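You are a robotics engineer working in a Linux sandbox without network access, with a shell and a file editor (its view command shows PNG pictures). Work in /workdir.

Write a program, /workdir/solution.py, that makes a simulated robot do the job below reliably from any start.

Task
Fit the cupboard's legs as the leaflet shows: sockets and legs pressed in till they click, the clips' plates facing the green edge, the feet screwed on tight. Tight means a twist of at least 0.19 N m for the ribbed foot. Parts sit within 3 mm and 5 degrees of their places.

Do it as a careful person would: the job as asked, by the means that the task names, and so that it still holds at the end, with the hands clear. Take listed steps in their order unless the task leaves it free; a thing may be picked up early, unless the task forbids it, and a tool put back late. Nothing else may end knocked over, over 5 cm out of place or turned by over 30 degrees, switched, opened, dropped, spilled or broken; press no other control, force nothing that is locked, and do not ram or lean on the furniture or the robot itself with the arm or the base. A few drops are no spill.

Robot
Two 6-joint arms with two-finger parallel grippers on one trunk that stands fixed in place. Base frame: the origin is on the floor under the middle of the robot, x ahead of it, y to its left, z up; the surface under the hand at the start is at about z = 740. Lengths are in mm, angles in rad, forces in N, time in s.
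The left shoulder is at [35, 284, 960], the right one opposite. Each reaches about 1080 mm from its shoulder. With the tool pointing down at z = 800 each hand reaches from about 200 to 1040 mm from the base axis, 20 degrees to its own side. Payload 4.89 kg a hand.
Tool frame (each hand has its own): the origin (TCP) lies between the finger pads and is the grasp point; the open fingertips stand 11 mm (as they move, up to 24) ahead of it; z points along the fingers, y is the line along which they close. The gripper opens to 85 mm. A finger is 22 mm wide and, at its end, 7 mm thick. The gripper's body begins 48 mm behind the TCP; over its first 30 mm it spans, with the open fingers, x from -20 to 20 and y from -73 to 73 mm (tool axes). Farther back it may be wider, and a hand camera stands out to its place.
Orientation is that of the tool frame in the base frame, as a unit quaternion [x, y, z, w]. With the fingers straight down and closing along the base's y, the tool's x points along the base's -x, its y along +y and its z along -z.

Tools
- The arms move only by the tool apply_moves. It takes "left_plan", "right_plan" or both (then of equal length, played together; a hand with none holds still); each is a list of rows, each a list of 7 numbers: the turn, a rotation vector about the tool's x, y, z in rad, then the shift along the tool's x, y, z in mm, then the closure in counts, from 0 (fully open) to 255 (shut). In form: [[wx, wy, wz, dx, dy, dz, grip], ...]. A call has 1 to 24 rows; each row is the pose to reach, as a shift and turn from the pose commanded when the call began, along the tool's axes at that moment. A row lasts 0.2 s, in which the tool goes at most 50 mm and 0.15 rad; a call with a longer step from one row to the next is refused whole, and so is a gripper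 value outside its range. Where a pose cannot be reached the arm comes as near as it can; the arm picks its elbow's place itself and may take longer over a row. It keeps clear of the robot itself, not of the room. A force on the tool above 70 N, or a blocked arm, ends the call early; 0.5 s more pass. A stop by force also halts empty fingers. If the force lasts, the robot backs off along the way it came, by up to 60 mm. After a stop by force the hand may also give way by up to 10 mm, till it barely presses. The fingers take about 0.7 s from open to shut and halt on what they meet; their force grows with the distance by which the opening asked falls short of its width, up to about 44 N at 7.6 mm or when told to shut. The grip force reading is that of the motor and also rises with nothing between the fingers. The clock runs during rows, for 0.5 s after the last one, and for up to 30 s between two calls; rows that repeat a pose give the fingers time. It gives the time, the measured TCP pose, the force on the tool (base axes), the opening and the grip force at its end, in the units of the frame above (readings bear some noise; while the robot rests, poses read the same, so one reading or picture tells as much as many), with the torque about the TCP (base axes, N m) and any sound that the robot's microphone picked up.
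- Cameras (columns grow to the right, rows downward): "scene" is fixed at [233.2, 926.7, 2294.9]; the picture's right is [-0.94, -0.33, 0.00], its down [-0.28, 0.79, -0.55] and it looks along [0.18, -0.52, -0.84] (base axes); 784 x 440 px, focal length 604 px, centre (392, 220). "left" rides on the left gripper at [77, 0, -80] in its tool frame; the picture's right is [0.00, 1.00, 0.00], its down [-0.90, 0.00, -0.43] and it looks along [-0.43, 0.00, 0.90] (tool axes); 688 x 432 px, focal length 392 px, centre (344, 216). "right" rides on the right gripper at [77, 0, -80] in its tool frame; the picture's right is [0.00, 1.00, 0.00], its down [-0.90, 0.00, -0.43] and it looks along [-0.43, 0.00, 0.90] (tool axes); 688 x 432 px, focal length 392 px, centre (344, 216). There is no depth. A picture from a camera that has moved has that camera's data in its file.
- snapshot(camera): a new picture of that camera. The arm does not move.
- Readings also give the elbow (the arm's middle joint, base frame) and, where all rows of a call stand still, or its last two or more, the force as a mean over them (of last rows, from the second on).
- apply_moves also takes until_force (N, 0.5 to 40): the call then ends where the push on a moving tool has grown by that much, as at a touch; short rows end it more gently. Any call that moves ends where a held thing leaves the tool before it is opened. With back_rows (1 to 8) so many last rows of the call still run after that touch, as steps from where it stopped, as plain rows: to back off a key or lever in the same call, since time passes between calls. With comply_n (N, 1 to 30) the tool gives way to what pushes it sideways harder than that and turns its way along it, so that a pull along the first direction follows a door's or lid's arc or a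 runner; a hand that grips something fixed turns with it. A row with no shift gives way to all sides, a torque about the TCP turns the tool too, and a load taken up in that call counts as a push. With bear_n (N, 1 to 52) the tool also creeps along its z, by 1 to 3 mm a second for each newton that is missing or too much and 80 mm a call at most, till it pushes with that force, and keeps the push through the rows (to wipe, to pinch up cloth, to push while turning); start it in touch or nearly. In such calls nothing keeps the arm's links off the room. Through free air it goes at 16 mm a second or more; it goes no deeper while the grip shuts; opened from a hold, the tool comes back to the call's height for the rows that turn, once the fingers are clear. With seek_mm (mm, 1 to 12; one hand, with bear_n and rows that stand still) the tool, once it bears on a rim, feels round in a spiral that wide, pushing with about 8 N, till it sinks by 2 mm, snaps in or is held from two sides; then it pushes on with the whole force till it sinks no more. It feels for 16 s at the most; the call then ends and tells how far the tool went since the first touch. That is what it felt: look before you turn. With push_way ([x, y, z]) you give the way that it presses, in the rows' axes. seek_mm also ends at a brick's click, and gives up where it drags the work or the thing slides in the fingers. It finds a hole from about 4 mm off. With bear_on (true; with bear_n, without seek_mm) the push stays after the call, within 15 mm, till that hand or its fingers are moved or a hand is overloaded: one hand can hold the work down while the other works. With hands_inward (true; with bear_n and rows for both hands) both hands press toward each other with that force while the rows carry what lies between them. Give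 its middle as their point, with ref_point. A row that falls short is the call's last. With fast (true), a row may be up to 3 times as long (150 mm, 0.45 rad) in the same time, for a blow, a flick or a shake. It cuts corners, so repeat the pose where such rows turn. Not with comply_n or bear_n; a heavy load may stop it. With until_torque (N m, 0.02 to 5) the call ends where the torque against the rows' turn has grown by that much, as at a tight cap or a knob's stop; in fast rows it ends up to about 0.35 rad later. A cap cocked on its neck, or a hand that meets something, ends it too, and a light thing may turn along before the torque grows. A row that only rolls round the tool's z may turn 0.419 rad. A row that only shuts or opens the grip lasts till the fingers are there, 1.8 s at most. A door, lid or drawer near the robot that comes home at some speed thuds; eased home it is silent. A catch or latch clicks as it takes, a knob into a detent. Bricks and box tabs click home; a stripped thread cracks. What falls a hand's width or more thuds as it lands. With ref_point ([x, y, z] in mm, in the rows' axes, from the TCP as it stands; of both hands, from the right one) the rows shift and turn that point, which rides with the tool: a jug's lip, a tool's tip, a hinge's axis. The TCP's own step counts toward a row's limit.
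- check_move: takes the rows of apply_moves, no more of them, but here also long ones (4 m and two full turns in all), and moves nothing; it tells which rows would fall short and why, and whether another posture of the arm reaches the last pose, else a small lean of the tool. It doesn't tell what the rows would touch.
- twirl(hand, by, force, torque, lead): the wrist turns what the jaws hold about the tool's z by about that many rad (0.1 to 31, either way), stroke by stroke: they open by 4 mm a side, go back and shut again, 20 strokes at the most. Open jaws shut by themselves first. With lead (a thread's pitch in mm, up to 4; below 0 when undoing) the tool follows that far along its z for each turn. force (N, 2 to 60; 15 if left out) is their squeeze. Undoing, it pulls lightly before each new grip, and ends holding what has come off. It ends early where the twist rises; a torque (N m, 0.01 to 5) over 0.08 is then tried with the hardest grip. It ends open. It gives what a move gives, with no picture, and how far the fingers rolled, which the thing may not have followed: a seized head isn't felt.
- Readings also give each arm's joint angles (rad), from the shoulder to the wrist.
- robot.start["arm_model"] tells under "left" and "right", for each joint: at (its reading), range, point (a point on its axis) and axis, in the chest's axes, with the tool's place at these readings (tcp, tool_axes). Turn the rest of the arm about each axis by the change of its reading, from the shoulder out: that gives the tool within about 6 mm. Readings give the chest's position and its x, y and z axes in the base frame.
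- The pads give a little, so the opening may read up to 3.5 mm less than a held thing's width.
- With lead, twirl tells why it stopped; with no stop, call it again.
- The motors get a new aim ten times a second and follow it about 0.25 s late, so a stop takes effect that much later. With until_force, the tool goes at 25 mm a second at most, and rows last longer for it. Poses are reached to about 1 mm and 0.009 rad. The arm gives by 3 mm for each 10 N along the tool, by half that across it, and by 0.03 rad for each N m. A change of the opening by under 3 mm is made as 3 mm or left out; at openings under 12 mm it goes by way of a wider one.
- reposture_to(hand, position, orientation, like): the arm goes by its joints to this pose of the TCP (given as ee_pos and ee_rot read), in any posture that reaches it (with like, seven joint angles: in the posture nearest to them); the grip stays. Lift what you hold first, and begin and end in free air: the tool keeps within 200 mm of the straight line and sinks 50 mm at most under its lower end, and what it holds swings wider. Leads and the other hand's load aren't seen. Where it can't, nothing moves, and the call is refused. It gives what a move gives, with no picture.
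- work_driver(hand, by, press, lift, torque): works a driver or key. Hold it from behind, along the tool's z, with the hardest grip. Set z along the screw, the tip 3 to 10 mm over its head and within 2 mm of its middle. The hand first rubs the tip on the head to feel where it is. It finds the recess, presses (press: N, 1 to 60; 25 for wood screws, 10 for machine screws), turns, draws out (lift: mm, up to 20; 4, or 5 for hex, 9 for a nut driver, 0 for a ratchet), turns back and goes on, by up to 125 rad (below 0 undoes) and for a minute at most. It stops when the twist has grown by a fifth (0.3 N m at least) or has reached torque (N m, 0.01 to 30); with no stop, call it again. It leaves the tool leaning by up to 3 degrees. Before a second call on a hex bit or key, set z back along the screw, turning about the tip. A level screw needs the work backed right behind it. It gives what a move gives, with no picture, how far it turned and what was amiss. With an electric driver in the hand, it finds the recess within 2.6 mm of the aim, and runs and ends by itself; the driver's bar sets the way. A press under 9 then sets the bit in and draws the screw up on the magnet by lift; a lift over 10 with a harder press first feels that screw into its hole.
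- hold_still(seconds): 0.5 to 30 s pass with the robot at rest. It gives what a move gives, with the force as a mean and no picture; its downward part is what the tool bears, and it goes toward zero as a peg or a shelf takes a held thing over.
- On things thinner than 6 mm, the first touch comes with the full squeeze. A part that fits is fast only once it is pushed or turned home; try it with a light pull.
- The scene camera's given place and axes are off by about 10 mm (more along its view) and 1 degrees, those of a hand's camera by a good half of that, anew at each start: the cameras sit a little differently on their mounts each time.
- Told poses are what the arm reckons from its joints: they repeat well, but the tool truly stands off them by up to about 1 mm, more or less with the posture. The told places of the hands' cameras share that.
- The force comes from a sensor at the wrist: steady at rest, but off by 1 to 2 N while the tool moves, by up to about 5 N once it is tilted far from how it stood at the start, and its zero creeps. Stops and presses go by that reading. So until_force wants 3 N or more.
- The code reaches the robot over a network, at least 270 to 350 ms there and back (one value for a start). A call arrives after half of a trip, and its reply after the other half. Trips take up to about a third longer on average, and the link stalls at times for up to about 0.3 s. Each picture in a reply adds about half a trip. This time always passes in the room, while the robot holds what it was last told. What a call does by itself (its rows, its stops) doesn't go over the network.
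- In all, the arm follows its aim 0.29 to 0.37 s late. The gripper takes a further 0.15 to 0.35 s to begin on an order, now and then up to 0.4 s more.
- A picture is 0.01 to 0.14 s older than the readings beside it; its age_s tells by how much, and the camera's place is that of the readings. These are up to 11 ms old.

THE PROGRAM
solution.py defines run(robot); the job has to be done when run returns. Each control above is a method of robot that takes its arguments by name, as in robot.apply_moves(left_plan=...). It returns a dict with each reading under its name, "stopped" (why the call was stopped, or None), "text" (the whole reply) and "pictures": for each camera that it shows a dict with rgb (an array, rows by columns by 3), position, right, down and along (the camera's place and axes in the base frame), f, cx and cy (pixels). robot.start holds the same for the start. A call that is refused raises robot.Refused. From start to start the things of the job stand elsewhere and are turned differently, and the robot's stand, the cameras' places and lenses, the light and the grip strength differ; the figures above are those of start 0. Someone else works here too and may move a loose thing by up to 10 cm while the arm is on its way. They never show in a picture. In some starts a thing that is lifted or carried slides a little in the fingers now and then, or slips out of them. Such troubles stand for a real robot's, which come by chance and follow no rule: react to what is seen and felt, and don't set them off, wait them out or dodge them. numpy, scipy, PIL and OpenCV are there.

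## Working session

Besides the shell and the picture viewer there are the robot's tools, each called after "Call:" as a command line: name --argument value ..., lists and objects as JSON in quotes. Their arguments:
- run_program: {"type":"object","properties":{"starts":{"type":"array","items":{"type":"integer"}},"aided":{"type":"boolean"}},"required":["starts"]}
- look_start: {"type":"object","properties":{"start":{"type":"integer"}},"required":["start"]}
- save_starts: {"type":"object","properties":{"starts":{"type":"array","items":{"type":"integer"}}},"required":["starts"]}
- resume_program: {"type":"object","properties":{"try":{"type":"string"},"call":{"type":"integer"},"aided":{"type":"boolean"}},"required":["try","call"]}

Start 0 reads:
time_s: 0.0
left_ee_pos: [603.8, 184.2, 1011.6]
left_ee_rot: [0.0, 1.0, 0.0, 0.0]
left_ft_force: [0.0, 0.0, 0.0]
left_ft_torque: [0.0, 0.0, 0.0]
left_finger_gap: 85.0
left_grasp_force: 0.1
left_joint angles: [0.182, 0.246, 0.0, 1.632, 1.878, 1.571, 0.182]
left_elbow: [161.0, 394.0, 1372.0]
right_ee_pos: [549.9, -321.4, 1079.9]
right_ee_rot: [0.0, 1.0, 0.0, 0.0]
right_ft_force: [0.0, 0.0, 0.0]
right_ft_torque: [0.0, 0.0, 0.0]
right_finger_gap: 85.0
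right_grasp_force: 0.1
right_joint angles: [-0.073, -0.012, 0.0, 1.745, 1.733, 1.571, -0.072]
right_elbow: [55.0, -413.0, 1384.9]
chest position: [0.0, -0.1, 960.0]
chest axes: [[1.0, 0.0, 0.0], [0.0, 1.0, 0.0], [0.0, 0.0, 1.0]]
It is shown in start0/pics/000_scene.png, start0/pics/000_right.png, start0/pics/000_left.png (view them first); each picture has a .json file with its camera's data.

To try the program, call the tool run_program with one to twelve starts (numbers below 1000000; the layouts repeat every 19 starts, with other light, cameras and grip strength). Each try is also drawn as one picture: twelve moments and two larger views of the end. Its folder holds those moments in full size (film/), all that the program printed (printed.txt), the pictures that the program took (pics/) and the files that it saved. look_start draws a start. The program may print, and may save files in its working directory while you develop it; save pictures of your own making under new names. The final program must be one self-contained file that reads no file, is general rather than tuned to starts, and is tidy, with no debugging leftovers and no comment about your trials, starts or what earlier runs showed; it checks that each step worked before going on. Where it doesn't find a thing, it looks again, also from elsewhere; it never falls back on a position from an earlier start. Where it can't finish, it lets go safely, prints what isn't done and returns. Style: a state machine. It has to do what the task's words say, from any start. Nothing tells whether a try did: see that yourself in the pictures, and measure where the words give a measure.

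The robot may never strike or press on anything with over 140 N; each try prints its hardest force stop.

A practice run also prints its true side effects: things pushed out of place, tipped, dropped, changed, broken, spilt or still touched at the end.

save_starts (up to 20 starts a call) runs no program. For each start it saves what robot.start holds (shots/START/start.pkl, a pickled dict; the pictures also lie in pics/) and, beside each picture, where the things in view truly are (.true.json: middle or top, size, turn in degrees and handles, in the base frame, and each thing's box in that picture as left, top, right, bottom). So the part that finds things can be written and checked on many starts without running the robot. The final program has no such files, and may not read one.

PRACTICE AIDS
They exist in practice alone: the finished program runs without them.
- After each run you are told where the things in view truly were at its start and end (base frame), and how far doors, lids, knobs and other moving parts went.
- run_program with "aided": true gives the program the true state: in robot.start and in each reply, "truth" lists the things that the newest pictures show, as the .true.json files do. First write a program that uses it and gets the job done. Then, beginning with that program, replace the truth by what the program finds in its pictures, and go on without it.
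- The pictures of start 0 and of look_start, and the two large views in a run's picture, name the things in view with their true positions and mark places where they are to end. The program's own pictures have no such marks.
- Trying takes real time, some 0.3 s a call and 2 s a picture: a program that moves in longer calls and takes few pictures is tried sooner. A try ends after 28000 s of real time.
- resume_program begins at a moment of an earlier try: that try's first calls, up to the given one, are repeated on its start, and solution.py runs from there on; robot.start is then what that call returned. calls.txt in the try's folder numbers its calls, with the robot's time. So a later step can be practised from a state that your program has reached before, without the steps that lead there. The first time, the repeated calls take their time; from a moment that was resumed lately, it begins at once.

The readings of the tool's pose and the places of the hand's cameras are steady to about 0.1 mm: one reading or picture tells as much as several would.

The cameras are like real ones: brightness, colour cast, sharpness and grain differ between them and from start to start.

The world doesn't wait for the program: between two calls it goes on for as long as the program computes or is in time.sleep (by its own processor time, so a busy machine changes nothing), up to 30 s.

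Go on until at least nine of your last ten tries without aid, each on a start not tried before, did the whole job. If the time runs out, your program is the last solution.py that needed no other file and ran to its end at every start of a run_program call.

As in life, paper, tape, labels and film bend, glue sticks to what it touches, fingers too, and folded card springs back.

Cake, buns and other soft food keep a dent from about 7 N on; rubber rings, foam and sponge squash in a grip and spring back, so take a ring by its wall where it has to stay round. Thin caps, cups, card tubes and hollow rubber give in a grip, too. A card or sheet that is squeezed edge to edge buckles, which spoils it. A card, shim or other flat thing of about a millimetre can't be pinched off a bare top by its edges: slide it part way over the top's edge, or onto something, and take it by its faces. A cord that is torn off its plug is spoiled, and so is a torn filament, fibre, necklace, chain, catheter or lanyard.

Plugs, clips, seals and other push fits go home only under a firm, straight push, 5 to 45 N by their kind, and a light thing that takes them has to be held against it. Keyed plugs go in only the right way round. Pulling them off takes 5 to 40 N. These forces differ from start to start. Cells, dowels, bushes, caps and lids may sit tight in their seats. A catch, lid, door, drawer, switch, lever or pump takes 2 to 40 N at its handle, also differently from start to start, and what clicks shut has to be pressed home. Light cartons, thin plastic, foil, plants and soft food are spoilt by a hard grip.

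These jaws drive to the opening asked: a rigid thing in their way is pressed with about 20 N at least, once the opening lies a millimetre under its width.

```bash
cd /workdir; ls -laR . | head -50; cat start0/pics/*.json
```

```text
.:
total 16
drwxr-xr-x  4 agent agent 4096 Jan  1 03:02 .
drwxr-xr-x 22 root  root  4096 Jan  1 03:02 ..
drwxr-xr-x  2 agent agent 4096 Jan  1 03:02 pics
drwxr-xr-x  3 agent agent 4096 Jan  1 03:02 start0

./pics:
total 8
drwxr-xr-x 2 agent agent 4096 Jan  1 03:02 .
drwxr-xr-x 4 agent agent 4096 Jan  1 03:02 ..

./start0:
total 12
drwxr-xr-x 3 agent agent 4096 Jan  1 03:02 .
drwxr-xr-x 4 agent agent 4096 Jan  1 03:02 ..
drwxr-xr-x 2 agent agent 4096 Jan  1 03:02 pics

./start0/pics:
total 1364
drwxr-xr-x 2 agent agent   4096 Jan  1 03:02 .
drwxr-xr-x 3 agent agent   4096 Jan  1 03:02 ..
-rw-r--r-- 1 agent agent    193 Jan  1  1970 000_left.json
-rw-r--r-- 1 agent agent 373434 Jan  1  1970 000_left.png
-rw-r--r-- 1 agent agent    188 Jan  1  1970 000_right.json
-rw-r--r-- 1 agent agent 409199 Jan  1  1970 000_right.png
-rw-r--r-- 1 agent agent    196 Jan  1  1970 000_scene.json
-rw-r--r-- 1 agent agent 587222 Jan  1  1970 000_scene.png
{"position": [526.1, 184.7, 1092.5], "right": [-0.0003, 1.0, 0.0001], "down": [0.9035, 0.0002, 0.4287], "along": [0.4287, 0.0002, -0.9035], "f": 391.9, "cx": 344.0, "cy": 216.0, "age_s": 0.025}{"position": [473.5, -320.9, 1159.5], "right": [-0.0002, 1.0, 0.0], "down": [0.9035, 0.0002, 0.4287], "along": [0.4287, 0.0, -0.9035], "f": 391.9, "cx": 344.0, "cy": 216.0, "age_s": 0.025}{"position": [233.2, 926.7, 2294.9], "right": [-0.9436, -0.3311, 0.0], "down": [-0.2768, 0.789, -0.5485], "along": [0.1816, -0.5176, -0.8361], "f": 604.4, "cx": 392.0, "cy": 220.0, "age_s": 0.026}
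```

View /workdir/start0/pics/000_scene.png

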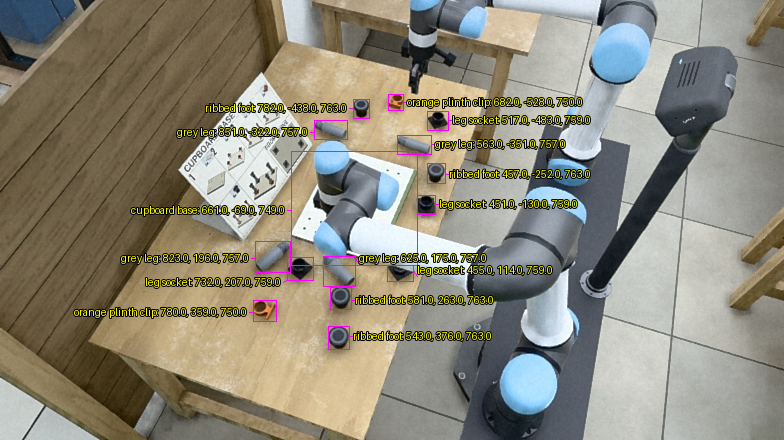

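View /workdir/start0/pics/000_right.png

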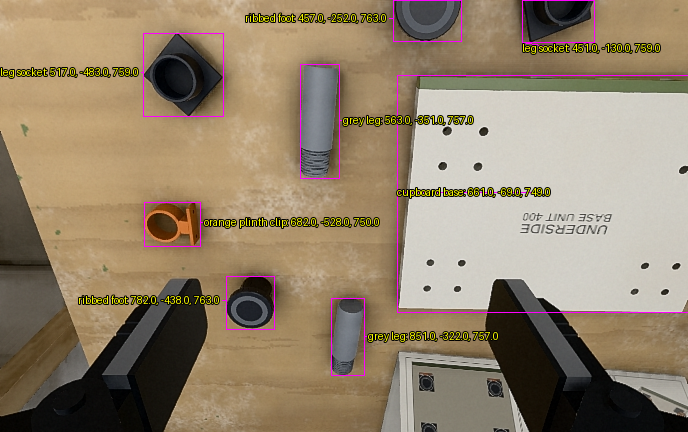

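View /workdir/start0/pics/000_left.png

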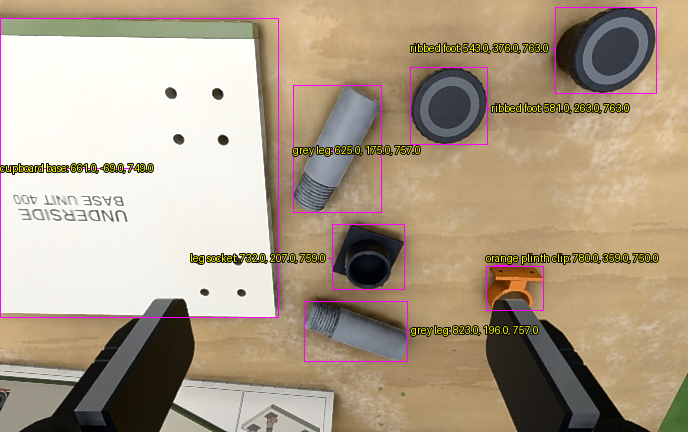

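Call:
save_starts --starts '[0,1,2,3,4,5,6,7,8,9,10,11,12,13,14,15,16,17,18]'

```text
shots/0: start.pkl, pics/000_scene.true.json, pics/000_right.true.json, pics/000_left.true.json
shots/1: start.pkl, pics/000_scene.true.json, pics/000_right.true.json, pics/000_left.true.json
shots/2: start.pkl, pics/000_scene.true.json, pics/000_right.true.json, pics/000_left.true.json
shots/3: start.pkl, pics/000_scene.true.json, pics/000_right.true.json, pics/000_left.true.json
shots/4: start.pkl, pics/000_scene.true.json, pics/000_right.true.json, pics/000_left.true.json
shots/5: start.pkl, pics/000_scene.true.json, pics/000_right.true.json, pics/000_left.true.json
shots/6: start.pkl, pics/000_scene.true.json, pics/000_right.true.json, pics/000_left.true.json
shots/7: start.pkl, pics/000_scene.true.json, pics/000_right.true.json, pics/000_left.true.json
shots/8: start.pkl, pics/000_scene.true.json, pics/000_right.true.json, pics/000_left.true.json
shots/9: start.pkl, pics/000_scene.true.json, pics/000_right.true.json, pics/000_left.true.json
shots/10: start.pkl, pics/000_scene.true.json, pics/000_right.true.json, pics/000_left.true.json
shots/11: start.pkl, pics/000_scene.true.json, pics/000_right.true.json, pics/000_left.true.json
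shots/12: start.pkl, pics/000_scene.true.json, pics/000_right.true.json, pics/000_left.true.json
shots/13: start.pkl, pics/000_scene.true.json, pics/000_right.true.json, pics/000_left.true.json
shots/14: start.pkl, pics/000_scene.true.json, pics/000_right.true.json, pics/000_left.true.json
shots/15: start.pkl, pics/000_scene.true.json, pics/000_right.true.json, pics/000_left.true.json
shots/16: start.pkl, pics/000_scene.true.json, pics/000_right.true.json, pics/000_left.true.json
shots/17: start.pkl, pics/000_scene.true.json, pics/000_right.true.json, pics/000_left.true.json
shots/18: start.pkl, pics/000_scene.true.json, pics/000_right.true.json, pics/000_left.true.json
```

```bash
cd /workdir; nproc; free -g; python3 -V; python3 -c "import cv2, scipy, numpy; print(cv2.__version__, scipy.__version__, numpy.__version__)"; pip list 2>/dev/null
```

```text
2
               total        used        free      shared  buff/cache   available
Mem:               3           0           3           0           0           3
Swap:              0           0           0
Python 3.13.15
4.12.0 1.16.1 2.3.5
```

```bash
cd /workdir; ls -R shots/0; cat shots/0/pics/000_scene.true.json; echo; python3 -c "
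import pickle
d=pickle.load(open('shots/0/start.pkl','rb'))
for k,v in d.items():
    if k=='pictures':
        for c,p in v.items(): print(c,{a:(b if a!='rgb' else b.shape) for a,b in p.items()})
    else: print(k,repr(v))
"
```

```text
shots/0:
pics
start.pkl

shots/0/pics:
000_left.json
000_left.png
000_left.true.json
000_right.json
000_right.png
000_right.true.json
000_scene.json
000_scene.png
000_scene.true.json
{"time_s": 0.0, "things": [{"name": "cupboard base", "centre": [661.0, -69.0, 749.0], "size": [364.0, 282.0, 18.0], "yaw": -91.0, "tilt": 0, "foot_top_z": [740.0, 758.0], "box": [291, 151, 417, 265]}, {"name": "orange plinth clip", "centre": [780.0, 359.0, 750.0], "size": [48.0, 55.0, 20.0], "yaw": -92.0, "tilt": 0, "foot_top_z": [740.0, 760.0], "box": [253, 300, 276, 321]}, {"name": "orange plinth clip", "centre": [682.0, -528.0, 750.0], "size": [48.0, 55.0, 20.0], "yaw": 177.0, "tilt": 0, "foot_top_z": [740.0, 760.0], "box": [388, 94, 403, 110]}, {"name": "leg socket", "centre": [732.0, 207.0, 759.0], "size": [56.0, 56.0, 39.0], "yaw": 70.0, "tilt": 0, "foot_top_z": [740.0, 779.0], "box": [287, 257, 313, 280]}, {"name": "grey leg", "centre": [625.0, 175.0, 757.0], "size": [34.0, 34.0, 110.0], "yaw": -27.0, "tilt": 90, "foot_top_z": [740.0, 774.0], "box": [323, 256, 355, 286]}, {"name": "ribbed foot", "centre": [543.0, 376.0, 763.0], "size": [56.0, 56.0, 46.0], "yaw": 40.0, "tilt": 0, "foot_top_z": [740.0, 786.0], "box": [328, 326, 349, 349]}, {"name": "leg socket", "centre": [451.0, -130.0, 759.0], "size": [56.0, 56.0, 39.0], "yaw": 21.0, "tilt": 0, "foot_top_z": [740.0, 779.0], "box": [417, 195, 435, 214]}, {"name": "grey leg", "centre": [563.0, -351.0, 757.0], "size": [34.0, 34.0, 110.0], "yaw": -6.0, "tilt": 90, "foot_top_z": [740.0, 774.0], "box": [397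, 135, 431, 154]}, {"name": "ribbed foot", "centre": [457.0, -252.0, 763.0], "size": [56.0, 56.0, 46.0], "yaw": -30.0, "tilt": 0, "foot_top_z": [740.0, 786.0], "box": [427, 163, 445, 183]}, {"name": "leg socket", "centre": [455.0, 114.0, 759.0], "size": [56.0, 56.0, 39.0], "yaw": 51.0, "tilt": 0, "foot_top_z": [740.0, 779.0], "box": [387, 265, 413, 281]}, {"name": "grey leg", "centre": [823.0, 196.0, 757.0], "size": [34.0, 34.0, 110.0], "yaw": -114.0, "tilt": 90, "foot_top_z": [740.0, 774.0], "box": [255, 241, 290, 272]}, {"name": "ribbed foot", "centre": [581.0, 263.0, 763.0], "size": [56.0, 56.0, 46.0], "yaw": -53.0, "tilt": 0, "foot_top_z": [740.0, 786.0], "box": [330, 287, 351, 309]}, {"name": "leg socket", "centre": [517.0, -483.0, 759.0], "size": [56.0, 56.0, 39.0], "yaw": -136.0, "tilt": 0, "foot_top_z": [740.0, 779.0], "box": [427, 111, 448, 130]}, {"name": "grey leg", "centre": [851.0, -322.0, 757.0], "size": [34.0, 34.0, 110.0], "yaw": -7.0, "tilt": 90, "foot_top_z": [740.0, 774.0], "box": [314, 120, 347, 139]}, {"name": "ribbed foot", "centre": [782.0, -438.0, 763.0], "size": [56.0, 56.0, 46.0], "yaw": 130.0, "tilt": 0, "foot_top_z": [740.0, 786.0], "box": [353, 99, 369, 118]}]}
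stopped None
text 'time_s: 0.0\nleft_ee_pos: [603.8, 184.2, 1011.6]\nleft_ee_rot: [0.0, 1.0, 0.0, 0.0]\nleft_ft_force: [0.0, 0.0, 0.0]\nleft_ft_torque: [0.0, 0.0, 0.0]\nleft_finger_gap: 85.0\nleft_grasp_force: 0.1\nleft_joint angles: [0.182, 0.246, 0.0, 1.632, 1.878, 1.571, 0.182]\nleft_elbow: [161.0, 394.0, 1372.0]\nright_ee_pos: [549.9, -321.4, 1079.9]\nright_ee_rot: [0.0, 1.0, 0.0, 0.0]\nright_ft_force: [0.0, 0.0, 0.0]\nright_ft_torque: [0.0, 0.0, 0.0]\nright_finger_gap: 85.0\nright_grasp_force: 0.1\nright_joint angles: [-0.073, -0.012, 0.0, 1.745, 1.733, 1.571, -0.072]\nright_elbow: [55.0, -413.0, 1384.9]\nchest position: [0.0, -0.1, 960.0]\nchest axes: [[1.0, 0.0, 0.0], [0.0, 1.0, 0.0], [0.0, 0.0, 1.0]]'
time_s 0.0
left_ee_pos [603.8, 184.2, 1011.6]
left_ee_rot [0.0, 1.0, 0.0, 0.0]
left_ft_force [0.0, 0.0, 0.0]
left_ft_torque [0.0, 0.0, 0.0]
left_finger_gap 85.0
left_grasp_force 0.1
left_joint angles [0.182, 0.246, 0.0, 1.632, 1.878, 1.571, 0.182]
left_elbow [161.0, 394.0, 1372.0]
right_ee_pos [549.9, -321.4, 1079.9]
right_ee_rot [0.0, 1.0, 0.0, 0.0]
right_ft_force [0.0, 0.0, 0.0]
right_ft_torque [0.0, 0.0, 0.0]
right_finger_gap 85.0
right_grasp_force 0.1
right_joint angles [-0.073, -0.012, 0.0, 1.745, 1.733, 1.571, -0.072]
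right_elbow [55.0, -413.0, 1384.9]
chest position [0.0, -0.1, 960.0]
chest axes [[1.0, 0.0, 0.0], [0.0, 1.0, 0.0], [0.0, 0.0, 1.0]]
scene {'position': array([ 233.2,  926.7, 2294.9]), 'right': array([-0.9436, -0.3311,  0.    ]), 'down': array([-0.2768,  0.789 , -0.5485]), 'along': array([ 0.1816, -0.5176, -0.8361]), 'f': 604.4, 'cx': 392.0, 'cy': 220.0, 'age_s': 0.026, 'rgb': (440, 784, 3)}
right {'position': array([ 473.5, -320.9, 1159.5]), 'right': array([-2.e-04,  1.e+00,  0.e+00]), 'down': array([9.035e-01, 2.000e-04, 4.287e-01]), 'along': array([ 0.4287,  0.    , -0.9035]), 'f': 391.9, 'cx': 344.0, 'cy': 216.0, 'age_s': 0.025, 'rgb': (432, 688, 3)}
left {'position': array([ 526.1,  184.7, 1092.5]), 'right': array([-3.e-04,  1.e+00,  1.e-04]), 'down': array([9.035e-01, 2.000e-04, 4.287e-01]), 'along': array([ 4.287e-01,  2.000e-04, -9.035e-01]), 'f': 391.9, 'cx': 344.0, 'cy': 216.0, 'age_s': 0.025, 'rgb': (432, 688, 3)}
arm_model {'left': {'at': [0.18099, 0.24609, 0.0, 1.63223, 1.8785, 1.57062, 0.18082], 'range': [[-2.96706, 2.96706], [-1.65806, 1.95477], [0.0, 0.0], [0.03491, 2.86234], [-1.15192, 4.76475], [-2.96706, 2.96706], [-3.05433, 3.05433]], 'point': [[60.0, 420.0, 0.0], [35.2, 284.3, 0.0], [35.2, 284.3, 0.0], [160.6, 394.5, 412.2], [528.1, 327.3, 293.6], [505.2, 202.3, 293.6], [603.6, 184.3, 193.6]], 'axis': [[0.0, 0.0, -1.0], [0.1799, 0.9837, 0.0], [0.0, 0.0, 0.0], [0.1799, 0.9837, 0.0], [-0.1799, -0.9837, 0.0], [0.9837, -0.1799, 0.0003], [-0.0002, 0.0001, 1.0]], 'slides': [False, False, False, False, False, False, False], 'tcp': [603.7, 184.3, 51.6], 'tool_axes': [[-1.0, 0.0, -0.0002], [0.0, 1.0, -0.0001], [0.0002, -0.0001, -1.0]]}, 'right': {'at': [-0.07278, -0.01257, 0.0, 1.74498, 1.73241, 1.5708, -0.07243], 'range': [[-2.96706, 2.96706], [-1.65806, 1.95477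], [0.0, 0.0], [0.03491, 2.86234], [-1.15192, 4.76475], [-2.96706, 2.96706], [-3.05433, 3.05433]], 'point': [[60.0, -420.0, 0.0], [70.0, -282.4, 0.0], [70.0, -282.4, 0.0], [55.2, -412.6, 425.0], [441.0, -440.8, 361.9], [450.3, -314.1, 361.9], [550.0, -321.4, 261.9]], 'axis': [[0.0, 0.0, 1.0], [0.0727, 0.9974, 0.0], [0.0, 0.0, 0.0], [0.0727, 0.9974, 0.0], [-0.0727, -0.9974, 0.0], [-0.9974, 0.0727, -0.0001], [0.0001, 0.0, -1.0]], 'slides': [False, False, False, False, False, False, False], 'tcp': [550.0, -321.4, 119.9], 'tool_axes': [[-1.0, 0.0004, -0.0001], [0.0004, 1.0, 0.0], [0.0001, 0.0, -1.0]]}}
```

```bash
cd /workdir; mkdir -p tmp; python3 -c "
import pickle,json,numpy as np
from PIL import Image
for s in range(19):
    d=pickle.load(open(f'shots/{s}/start.pkl','rb'))
    T={}
    for c in ['scene','left','right']:
        for t in json.load(open(f'shots/{s}/pics/000_{c}.true.json'))['things']:
            T[(t['name'],tuple(t['centre']))]=t
    print(s,d['left_ee_pos'],d['right_ee_pos'],d['chest position'],d['chest axes'][0], d['pictures']['scene']['position'], d['pictures']['left']['f'])
    for n in sorted(set(k[0] for k in T)):
        L=[t for k,t in T.items() if k[0]==n]
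        print('   ',n,L[0]['size'],[(*map(int,t['centre']),int(t['yaw']),t['tilt']) for t in L])
ims=[np.array(Image.open(f'shots/{s}/pics/000_scene.png').convert('RGB')) for s in range(19)]
for k in range(3):
    L=ims[1+6*k:7+6*k]
    Image.fromarray(np.vstack([np.hstack(L[i:i+2]) for i in (0,2,4)])).save(f'tmp/sc{k}.png')
"
```

```text
0 [603.8, 184.2, 1011.6] [549.9, -321.4, 1079.9] [0.0, -0.1, 960.0] [1.0, 0.0, 0.0] [ 233.2  926.7 2294.9] 391.9
    cupboard base [364.0, 282.0, 18.0] [(661, -69, 749, -91, 0)]
    grey leg [34.0, 34.0, 110.0] [(625, 175, 757, -27, 90), (563, -351, 757, -6, 90), (823, 196, 757, -114, 90), (851, -322, 757, -7, 90)]
    leg socket [56.0, 56.0, 39.0] [(732, 207, 759, 70, 0), (451, -130, 759, 21, 0), (455, 114, 759, 51, 0), (517, -483, 759, -136, 0)]
    orange plinth clip [48.0, 55.0, 20.0] [(780, 359, 750, -92, 0), (682, -528, 750, 177, 0)]
    ribbed foot [56.0, 56.0, 46.0] [(543, 376, 763, 40, 0), (457, -252, 763, -30, 0), (581, 263, 763, -53, 0), (782, -438, 763, 130, 0)]
1 [525.1, 337.7, 984.0] [541.1, -147.1, 1006.3] [-0.1, -0.0, 960.0] [1.0, -0.0004, 0.0] [ 402.  1192.  1550.7] 391.9
    cupboard base [364.0, 282.0, 18.0] [(631, 50, 749, -90, 0)]
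    grey leg [34.0, 34.0, 110.0] [(770, 389, 757, -167, 90), (912, -235, 757, 75, 90), (830, 239, 757, -96, 90), (651, -282, 757, -109, 90)]
    leg socket [56.0, 56.0, 39.0] [(581, 349, 759, 39, 0), (440, -267, 759, -174, 0), (493, 296, 759, -87, 0), (789, -211, 759, 171, 0)]
    orange plinth clip [48.0, 55.0, 20.0] [(759, 289, 750, 133, 0), (821, -125, 750, 144, 0)]
    ribbed foot [56.0, 56.0, 46.0] [(666, 293, 763, -91, 0), (546, -245, 763, 164, 0), (595, 458, 763, -169, 0), (434, -82, 763, 39, 0)]
2 [616.4, 234.5, 1078.5] [603.3, -336.2, 1035.0] [0.2, 0.0, 959.9] [1.0, -0.0004, 0.0] [    7.6 -1031.4  2175.9] 391.9
    cupboard base [364.0, 282.0, 18.0] [(731, -100, 749, -90, 0)]
    grey leg [34.0, 34.0, 110.0] [(920, -46, 757, -113, 90), (963, -336, 757, 33, 90), (843, 142, 757, 146, 90), (931, -185, 757, -80, 90)]
    leg socket [56.0, 56.0, 39.0] [(682, 352, 759, 144, 0), (610, -431, 759, 133, 0), (768, 336, 759, -2, 0), (646, -552, 759, 118, 0)]
    orange plinth clip [48.0, 55.0, 20.0] [(556, 134, 750, -99, 0), (538, -255, 750, 97, 0)]
    ribbed foot [56.0, 56.0, 46.0] [(641, 167, 763, -161, 0), (751, -341, 763, -125, 0), (967, 230, 763, 43, 0), (630, -344, 763, -84, 0)]
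3 [678.4, 362.5, 995.6] [567.1, -179.2, 1051.5] [0.0, -0.1, 960.1] [1.0, -0.0004, 0.0] [ 361.5 -710.6 1437.8] 391.9
    cupboard base [364.0, 282.0, 18.0] [(681, 50, 749, -90, 0)]
    grey leg [34.0, 34.0, 110.0] [(705, 449, 757, 43, 90), (994, -176, 757, 87, 90), (880, 95, 757, -104, 90), (660, -251, 757, -52, 90)]
    leaflet [420.0, 193.0, 265.0] [(1041, 170, 873, -85, 0)]
    leg socket [56.0, 56.0, 39.0] [(492, 136, 759, 88, 0), (491, -113, 759, 98, 0), (593, 410, 759, 163, 0), (560, -404, 759, 63, 0)]
    orange plinth clip [48.0, 55.0, 20.0] [(749, 310, 750, -38, 0), (541, -233, 750, 87, 0)]
    ribbed foot [56.0, 56.0, 46.0] [(850, 392, 763, 166, 0), (792, -324, 763, 42, 0), (512, 306, 763, 159, 0), (697, -356, 763, -103, 0)]
4 [646.3, 237.2, 1053.2] [657.2, -262.9, 993.7] [0.3, 0.0, 959.9] [1.0, -0.0004, 0.0] [ 432.   811.3 1424.2] 391.9
    cupboard base [364.0, 282.0, 18.0] [(681, 0, 749, -90, 0)]
    grey leg [34.0, 34.0, 110.0] [(874, 120, 757, 54, 90), (659, -307, 757, -41, 90), (813, 419, 757, -167, 90), (785, -364, 757, -56, 90)]
    leg socket [56.0, 56.0, 39.0] [(487, 283, 759, 167, 0), (543, -240, 759, -129, 0), (567, 420, 759, 6, 0), (534, -476, 759, 168, 0)]
    orange plinth clip [48.0, 55.0, 20.0] [(606, 315, 750, 132, 0), (848, -259, 750, -55, 0)]
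    ribbed foot [56.0, 56.0, 46.0] [(1025, 289, 763, -76, 0), (637, -464, 763, -126, 0), (706, 269, 763, -89, 0), (502, -337, 763, 49, 0)]
5 [572.5, 306.2, 999.8] [700.5, -244.3, 1014.5] [0.0, 0.0, 959.9] [1.0, -0.0004, 0.0] [  51.6 -645.9 1381. ] 391.9
    cupboard base [364.0, 282.0, 18.0] [(599, 1, 749, -92, 0)]
    grey leg [34.0, 34.0, 110.0] [(626, 397, 757, -11, 90), (798, -424, 757, -43, 90), (878, 375, 757, -166, 90), (811, 73, 757, 87, 90)]
    leg socket [56.0, 56.0, 39.0] [(734, 377, 759, 178, 0), (628, -322, 759, -35, 0), (466, 382, 759, -8, 0), (520, -427, 759, 81, 0)]
    orange plinth clip [48.0, 55.0, 20.0] [(662, 271, 750, -117, 0), (767, -292, 750, 35, 0)]
    ribbed foot [56.0, 56.0, 46.0] [(527, 483, 763, 158, 0), (937, -233, 763, -162, 0), (575, 276, 763, -89, 0), (493, -327, 763, 43, 0)]
6 [688.7, 251.4, 1019.8] [655.1, -306.3, 1002.2] [-0.1, -0.0, 960.1] [1.0, -0.0004, 0.0] [  36.5 -590.3 1376. ] 391.9
    cupboard base [364.0, 282.0, 18.0] [(681, -50, 749, -90, 0)]
    grey leg [34.0, 34.0, 110.0] [(835, 206, 757, -79, 90), (778, -352, 757, -115, 90), (890, 289, 757, -98, 90), (928, -355, 757, 137, 90)]
    leg socket [56.0, 56.0, 39.0] [(781, 329, 759, -25, 0), (490, -183, 759, -78, 0), (580, 270, 759, 6, 0), (573, -344, 759, 73, 0)]
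    orange plinth clip [48.0, 55.0, 20.0] [(480, 132, 750, 135, 0), (661, -287, 750, 121, 0)]
    ribbed foot [56.0, 56.0, 46.0] [(577, 421, 763, -88, 0), (480, -273, 763, -16, 0), (624, 179, 763, 6, 0), (569, -442, 763, -157, 0)]
7 [597.7, 257.3, 984.0] [567.4, -304.9, 1069.9] [-0.1, 0.0, 960.0] [1.0, 0.0, 0.0] [ -72.3 -999.6 1557.4] 391.9
    cupboard base [364.0, 282.0, 18.0] [(643, -41, 749, -89, 0)]
    grey leg [34.0, 34.0, 110.0] [(650, 346, 757, 124, 90), (674, -503, 757, -128, 90), (838, 82, 757, -84, 90), (850, -457, 757, 89, 90)]
    leg socket [56.0, 56.0, 39.0] [(580, 198, 759, -107, 0), (498, -310, 759, 75, 0), (532, 292, 759, 147, 0), (565, -398, 759, -12, 0)]
    orange plinth clip [48.0, 55.0, 20.0] [(824, 214, 750, -7, 0), (811, -322, 750, -64, 0)]
    ribbed foot [56.0, 56.0, 46.0] [(438, 20, 763, -91, 0), (592, -291, 763, -104, 0), (430, 136, 763, -72, 0), (696, -342, 763, -119, 0)]
8 [658.0, 356.1, 998.9] [674.7, -273.5, 1075.4] [-0.0, -0.0, 960.1] [1.0, -0.0004, 0.0] [ 192.6 -707.1 1378.5] 391.9
    cupboard base [364.0, 282.0, 18.0] [(731, 0, 749, -90, 0)]
    grey leg [34.0, 34.0, 110.0] [(719, 424, 757, 126, 90), (913, -122, 757, 95, 90), (853, 222, 757, -15, 90), (847, -415, 757, 80, 90)]
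    leg socket [56.0, 56.0, 39.0] [(640, 255, 759, -103, 0), (536, 14, 759, 120, 0), (936, 381, 759, -30, 0), (905, -253, 759, -152, 0)]
    orange plinth clip [48.0, 55.0, 20.0] [(958, 281, 750, -79, 0), (708, -278, 750, -44, 0)]
    ribbed foot [56.0, 56.0, 46.0] [(814, 308, 763, -14, 0), (641, -419, 763, 69, 0), (560, 363, 763, -54, 0), (1018, -289, 763, -35, 0)]
9 [690.9, 225.8, 989.6] [572.1, -419.5, 985.4] [-0.1, 0.1, 959.9] [1.0, 0.0, 0.0] [ 375.3 -801.6 2018.1] 391.9
    cupboard base [364.0, 282.0, 18.0] [(731, -100, 749, -90, 0)]
    grey leg [34.0, 34.0, 110.0] [(727, 191, 757, -108, 90), (581, -511, 757, -11, 90), (918, 24, 757, -85, 90), (923, -116, 757, -118, 90)]
    leg socket [56.0, 56.0, 39.0] [(637, 350, 759, 137, 0), (725, -456, 759, -91, 0), (531, -50, 759, -126, 0), (764, -376, 759, -85, 0)]
    orange plinth clip [48.0, 55.0, 20.0] [(622, 138, 750, -34, 0), (636, -391, 750, 150, 0)]
    ribbed foot [56.0, 56.0, 46.0] [(1001, 274, 763, -46, 0), (538, -277, 763, -100, 0), (531, 98, 763, 94, 0), (955, -348, 763, -156, 0)]
10 [690.9, 228.5, 1000.6] [504.2, -245.3, 1078.5] [-0.0, 0.0, 960.1] [1.0, -0.0004, 0.0] [  224.6 -1432.1  1757.8] 391.9
    cupboard base [364.0, 282.0, 18.0] [(618, -21, 749, -90, 0)]
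    grey leg [34.0, 34.0, 110.0] [(745, 456, 757, 38, 90), (506, -338, 757, -178, 90), (632, 262, 757, 93, 90), (889, -329, 757, 45, 90)]
    leaflet [420.0, 193.0, 265.0] [(995, -31, 873, -81, 0)]
    leg socket [56.0, 56.0, 39.0] [(778, 303, 759, -67, 0), (503, -251, 759, -97, 0), (816, 125, 759, -87, 0), (616, -401, 759, 125, 0)]
    orange plinth clip [48.0, 55.0, 20.0] [(543, 350, 750, 44, 0), (779, -271, 750, -122, 0)]
    ribbed foot [56.0, 56.0, 46.0] [(535, 260, 763, 73, 0), (737, -432, 763, 82, 0), (954, 258, 763, -70, 0), (619, -267, 763, -111, 0)]
11 [683.9, 376.9, 1019.7] [617.7, -268.2, 1045.8] [-0.1, 0.0, 959.9] [1.0, -0.0004, 0.0] [-125.8 -685.  2330. ] 391.9
    cupboard base [364.0, 282.0, 18.0] [(681, 50, 749, -90, 0)]
    grey leg [34.0, 34.0, 110.0] [(671, 294, 757, -8, 90), (877, 77, 757, 101, 90), (867, 265, 757, -103, 90), (746, -207, 757, -88, 90)]
    leg socket [56.0, 56.0, 39.0] [(563, 468, 759, -134, 0), (573, -425, 759, 26, 0), (717, 375, 759, 75, 0), (592, -321, 759, -63, 0)]
    orange plinth clip [48.0, 55.0, 20.0] [(547, 288, 750, 58, 0), (629, -217, 750, 76, 0)]
    ribbed foot [56.0, 56.0, 46.0] [(938, 381, 763, -99, 0), (726, -351, 763, -45, 0), (826, 438, 763, -95, 0), (904, -330, 763, -126, 0)]
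12 [515.1, 221.9, 1043.8] [518.2, -320.3, 1079.6] [-0.1, -0.2, 960.2] [1.0, 0.0, 0.0] [ 490.9 -764.8 1472.7] 391.9
    cupboard base [364.0, 282.0, 18.0] [(706, 13, 749, -90, 0)]
    grey leg [34.0, 34.0, 110.0] [(805, 282, 757, -138, 90), (719, -262, 757, 34, 90), (947, 272, 757, -117, 90), (941, -357, 757, -55, 90)]
    leg socket [56.0, 56.0, 39.0] [(497, 53, 759, 29, 0), (1024, -341, 759, -119, 0), (589, 267, 759, 88, 0), (531, -254, 759, 69, 0)]
    orange plinth clip [48.0, 55.0, 20.0] [(659, 474, 750, 163, 0), (611, -346, 750, 36, 0)]
    ribbed foot [56.0, 56.0, 46.0] [(655, 376, 763, -82, 0), (842, -244, 763, -56, 0), (763, 448, 763, 149, 0), (545, -449, 763, 90, 0)]
13 [522.0, 204.6, 1016.8] [557.9, -304.6, 1074.2] [-0.2, -0.1, 960.2] [1.0, 0.0, 0.0] [ 258.  1068.5 2176.7] 391.9
    cupboard base [364.0, 282.0, 18.0] [(752, -35, 749, -90, 0)]
    grey leg [34.0, 34.0, 110.0] [(548, 264, 757, -88, 90), (782, -272, 757, 3, 90), (599, 385, 757, -180, 90), (924, -302, 757, 164, 90)]
    leg socket [56.0, 56.0, 39.0] [(554, 80, 759, -4, 0), (592, -328, 759, 97, 0), (662, 229, 759, -109, 0), (537, -141, 759, -107, 0)]
    orange plinth clip [48.0, 55.0, 20.0] [(768, 278, 750, 144, 0), (728, -352, 750, -133, 0)]
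    ribbed foot [56.0, 56.0, 46.0] [(783, 417, 763, 118, 0), (824, -421, 763, -165, 0), (860, 259, 763, 134, 0), (598, -434, 763, 121, 0)]
14 [692.6, 258.5, 1000.1] [537.4, -160.3, 1012.4] [-0.0, 0.1, 959.9] [1.0, -0.0004, 0.0] [ 170.2 -963.4 2220.9] 391.9
    cupboard base [364.0, 282.0, 18.0] [(731, 0, 749, -90, 0)]
    grey leg [34.0, 34.0, 110.0] [(582, 447, 757, -172, 90), (666, -348, 757, 179, 90), (935, 236, 757, 112, 90), (674, -431, 757, 160, 90)]
    leg socket [56.0, 56.0, 39.0] [(636, 333, 759, 15, 0), (636, -255, 759, -106, 0), (834, 388, 759, -8, 0), (546, -248, 759, -173, 0)]
    orange plinth clip [48.0, 55.0, 20.0] [(729, 366, 750, -56, 0), (800, -377, 750, 67, 0)]
    ribbed foot [56.0, 56.0, 46.0] [(841, 263, 763, 96, 0), (881, -249, 763, -52, 0), (710, 226, 763, -2, 0), (534, -425, 763, -73, 0)]
15 [611.0, 244.9, 1062.9] [518.5, -212.2, 1007.2] [0.1, -0.1, 960.0] [1.0, -0.0004, 0.0] [ 100.7 -838.6 1418.1] 391.9
    cupboard base [364.0, 282.0, 18.0] [(581, -50, 749, -90, 0)]
    grey leg [34.0, 34.0, 110.0] [(784, 324, 757, 164, 90), (451, -482, 757, -107, 90), (734, 227, 757, 147, 90), (765, -131, 757, -95, 90)]
    leg socket [56.0, 56.0, 39.0] [(503, 401, 759, -100, 0), (692, -501, 759, 36, 0), (399, 393, 759, -173, 0), (742, -373, 759, -151, 0)]
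    orange plinth clip [48.0, 55.0, 20.0] [(431, 284, 750, 68, 0), (685, -283, 750, 56, 0)]
    ribbed foot [56.0, 56.0, 46.0] [(578, 232, 763, -169, 0), (425, -280, 763, 102, 0), (387, 107, 763, -81, 0), (515, -344, 763, -76, 0)]
16 [625.7, 275.0, 1008.9] [521.8, -204.2, 1041.4] [-0.1, -0.0, 960.0] [1.0, -0.0004, 0.0] [ 327.1 -699.2 1975.8] 391.9
    cupboard base [364.0, 282.0, 18.0] [(731, 0, 749, -90, 0)]
    grey leg [34.0, 34.0, 110.0] [(718, 313, 757, 107, 90), (603, -336, 757, -71, 90), (913, 135, 757, 88, 90), (962, -255, 757, -75, 90)]
    leg socket [56.0, 56.0, 39.0] [(876, 415, 759, -103, 0), (835, -256, 759, 177, 0), (599, 366, 759, -129, 0), (731, -304, 759, 8, 0)]
    orange plinth clip [48.0, 55.0, 20.0] [(811, 275, 750, -128, 0), (945, -104, 750, -85, 0)]
    ribbed foot [56.0, 56.0, 46.0] [(637, 242, 763, 85, 0), (698, -427, 763, 84, 0), (973, 278, 763, -117, 0), (906, -374, 763, -114, 0)]
17 [666.9, 377.9, 1012.2] [658.8, -180.3, 1034.5] [-0.0, 0.0, 959.8] [1.0, -0.0004, 0.0] [ 156.1 1068.8 2188.4] 391.9
    cupboard base [364.0, 282.0, 18.0] [(669, 34, 749, -92, 0)]
    grey leg [34.0, 34.0, 110.0] [(851, 136, 757, -93, 90), (884, -121, 757, -117, 90), (866, 324, 757, 104, 90), (870, -270, 757, -95, 90)]
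    leg socket [56.0, 56.0, 39.0] [(546, 434, 759, -79, 0), (707, -415, 759, 124, 0), (700, 488, 759, -58, 0), (590, -347, 759, 118, 0)]
    orange plinth clip [48.0, 55.0, 20.0] [(751, 326, 750, 176, 0), (738, -299, 750, -134, 0)]
    ribbed foot [56.0, 56.0, 46.0] [(870, 239, 763, 95, 0), (636, -237, 763, 127, 0), (787, 413, 763, 96, 0), (483, -268, 763, -51, 0)]
18 [638.7, 223.3, 1036.1] [663.9, -366.4, 1086.8] [0.2, -0.1, 960.1] [1.0, -0.0004, 0.0] [ 334.6 -839.1 1419.5] 391.9
    cupboard base [364.0, 282.0, 18.0] [(690, -4, 749, 170, 0)]
    grey leg [34.0, 34.0, 110.0] [(741, 260, 757, 59, 90), (744, -353, 757, -45, 90), (581, 295, 757, -79, 90), (847, -221, 757, -33, 90)]
    leg socket [56.0, 56.0, 39.0] [(498, 224, 759, -157, 0), (553, -440, 759, 119, 0), (950, 321, 759, 106, 0), (580, -291, 759, 43, 0)]
    orange plinth clip [48.0, 55.0, 20.0] [(860, 285, 750, -102, 0), (897, -292, 750, -72, 0)]
    ribbed foot [56.0, 56.0, 46.0] [(715, 407, 763, 85, 0), (482, -333, 763, -52, 0), (649, 262, 763, -173, 0), (1005, -241, 763, -43, 0)]
```

View /workdir/tmp/sc0.png

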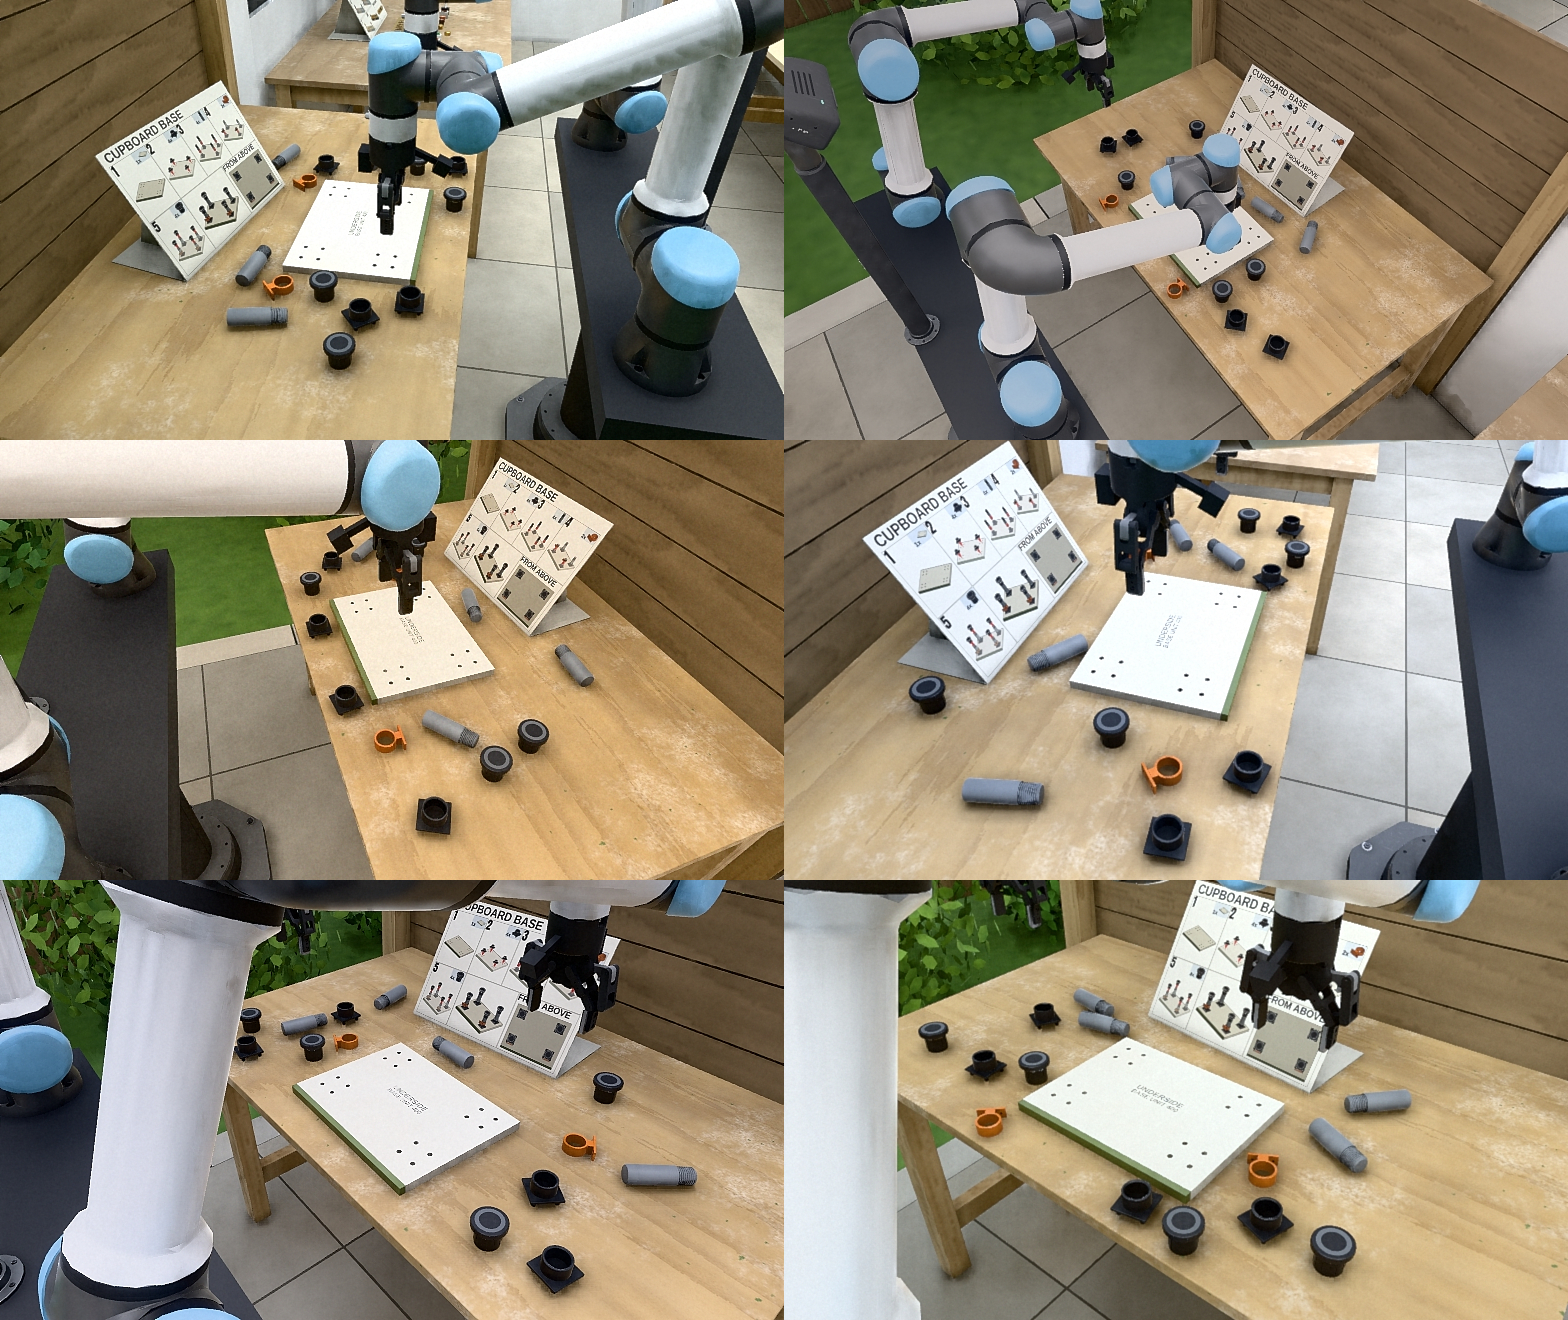

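Call:
look_start --start 18

```text
time_s: 0.0
left_ee_pos: [638.7, 223.3, 1036.1]
left_ee_rot: [0.0, 1.0, 0.0, 0.001]
left_ft_force: [0.0, 0.0, 0.0]
left_ft_torque: [0.0, 0.0, 0.0]
left_finger_gap: 85.3
left_grasp_force: 0.0
left_joint angles: [0.106, 0.272, 0.0, 1.532, 1.806, 1.571, 0.106]
left_elbow: [172.9, 401.1, 1369.0]
right_ee_pos: [663.9, -366.4, 1086.8]
right_ee_rot: [0.0, 1.0, -0.002, 0.002]
right_ft_force: [0.0, 0.0, 0.0]
right_ft_torque: [0.0, 0.0, 0.0]
right_finger_gap: 85.3
right_grasp_force: 0.1
right_joint angles: [-0.133, 0.241, 0.0, 1.443, 1.688, 1.573, -0.134]
right_elbow: [161.1, -427.2, 1373.1]
chest position: [0.2, -0.1, 960.1]
chest axes: [[1.0, -0.0004, 0.0], [0.0004, 1.0, 0.0], [0.0, 0.0, 1.0]]
pictures: runs/002_start18/pics/000_scene.png, runs/002_start18/pics/000_right.png, runs/002_start18/pics/000_left.png
```

View /workdir/tmp/sc2.png

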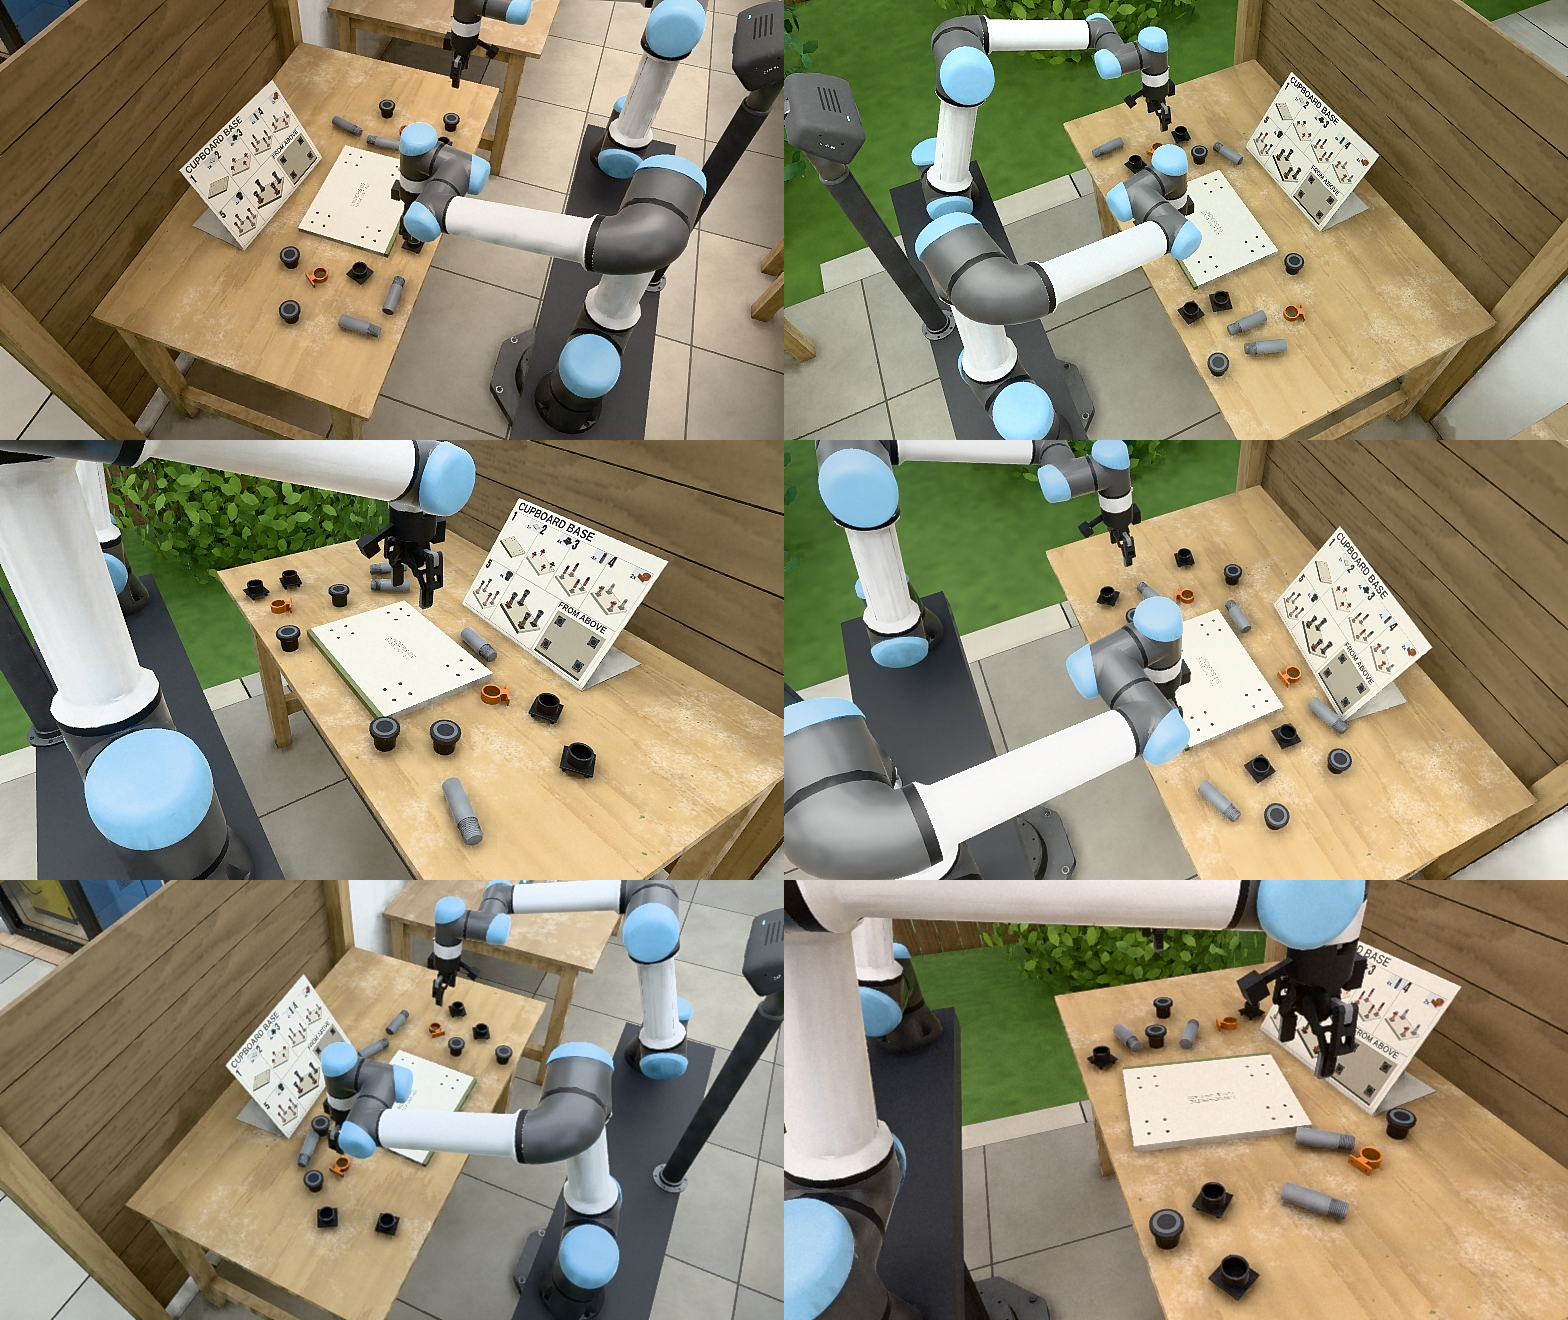

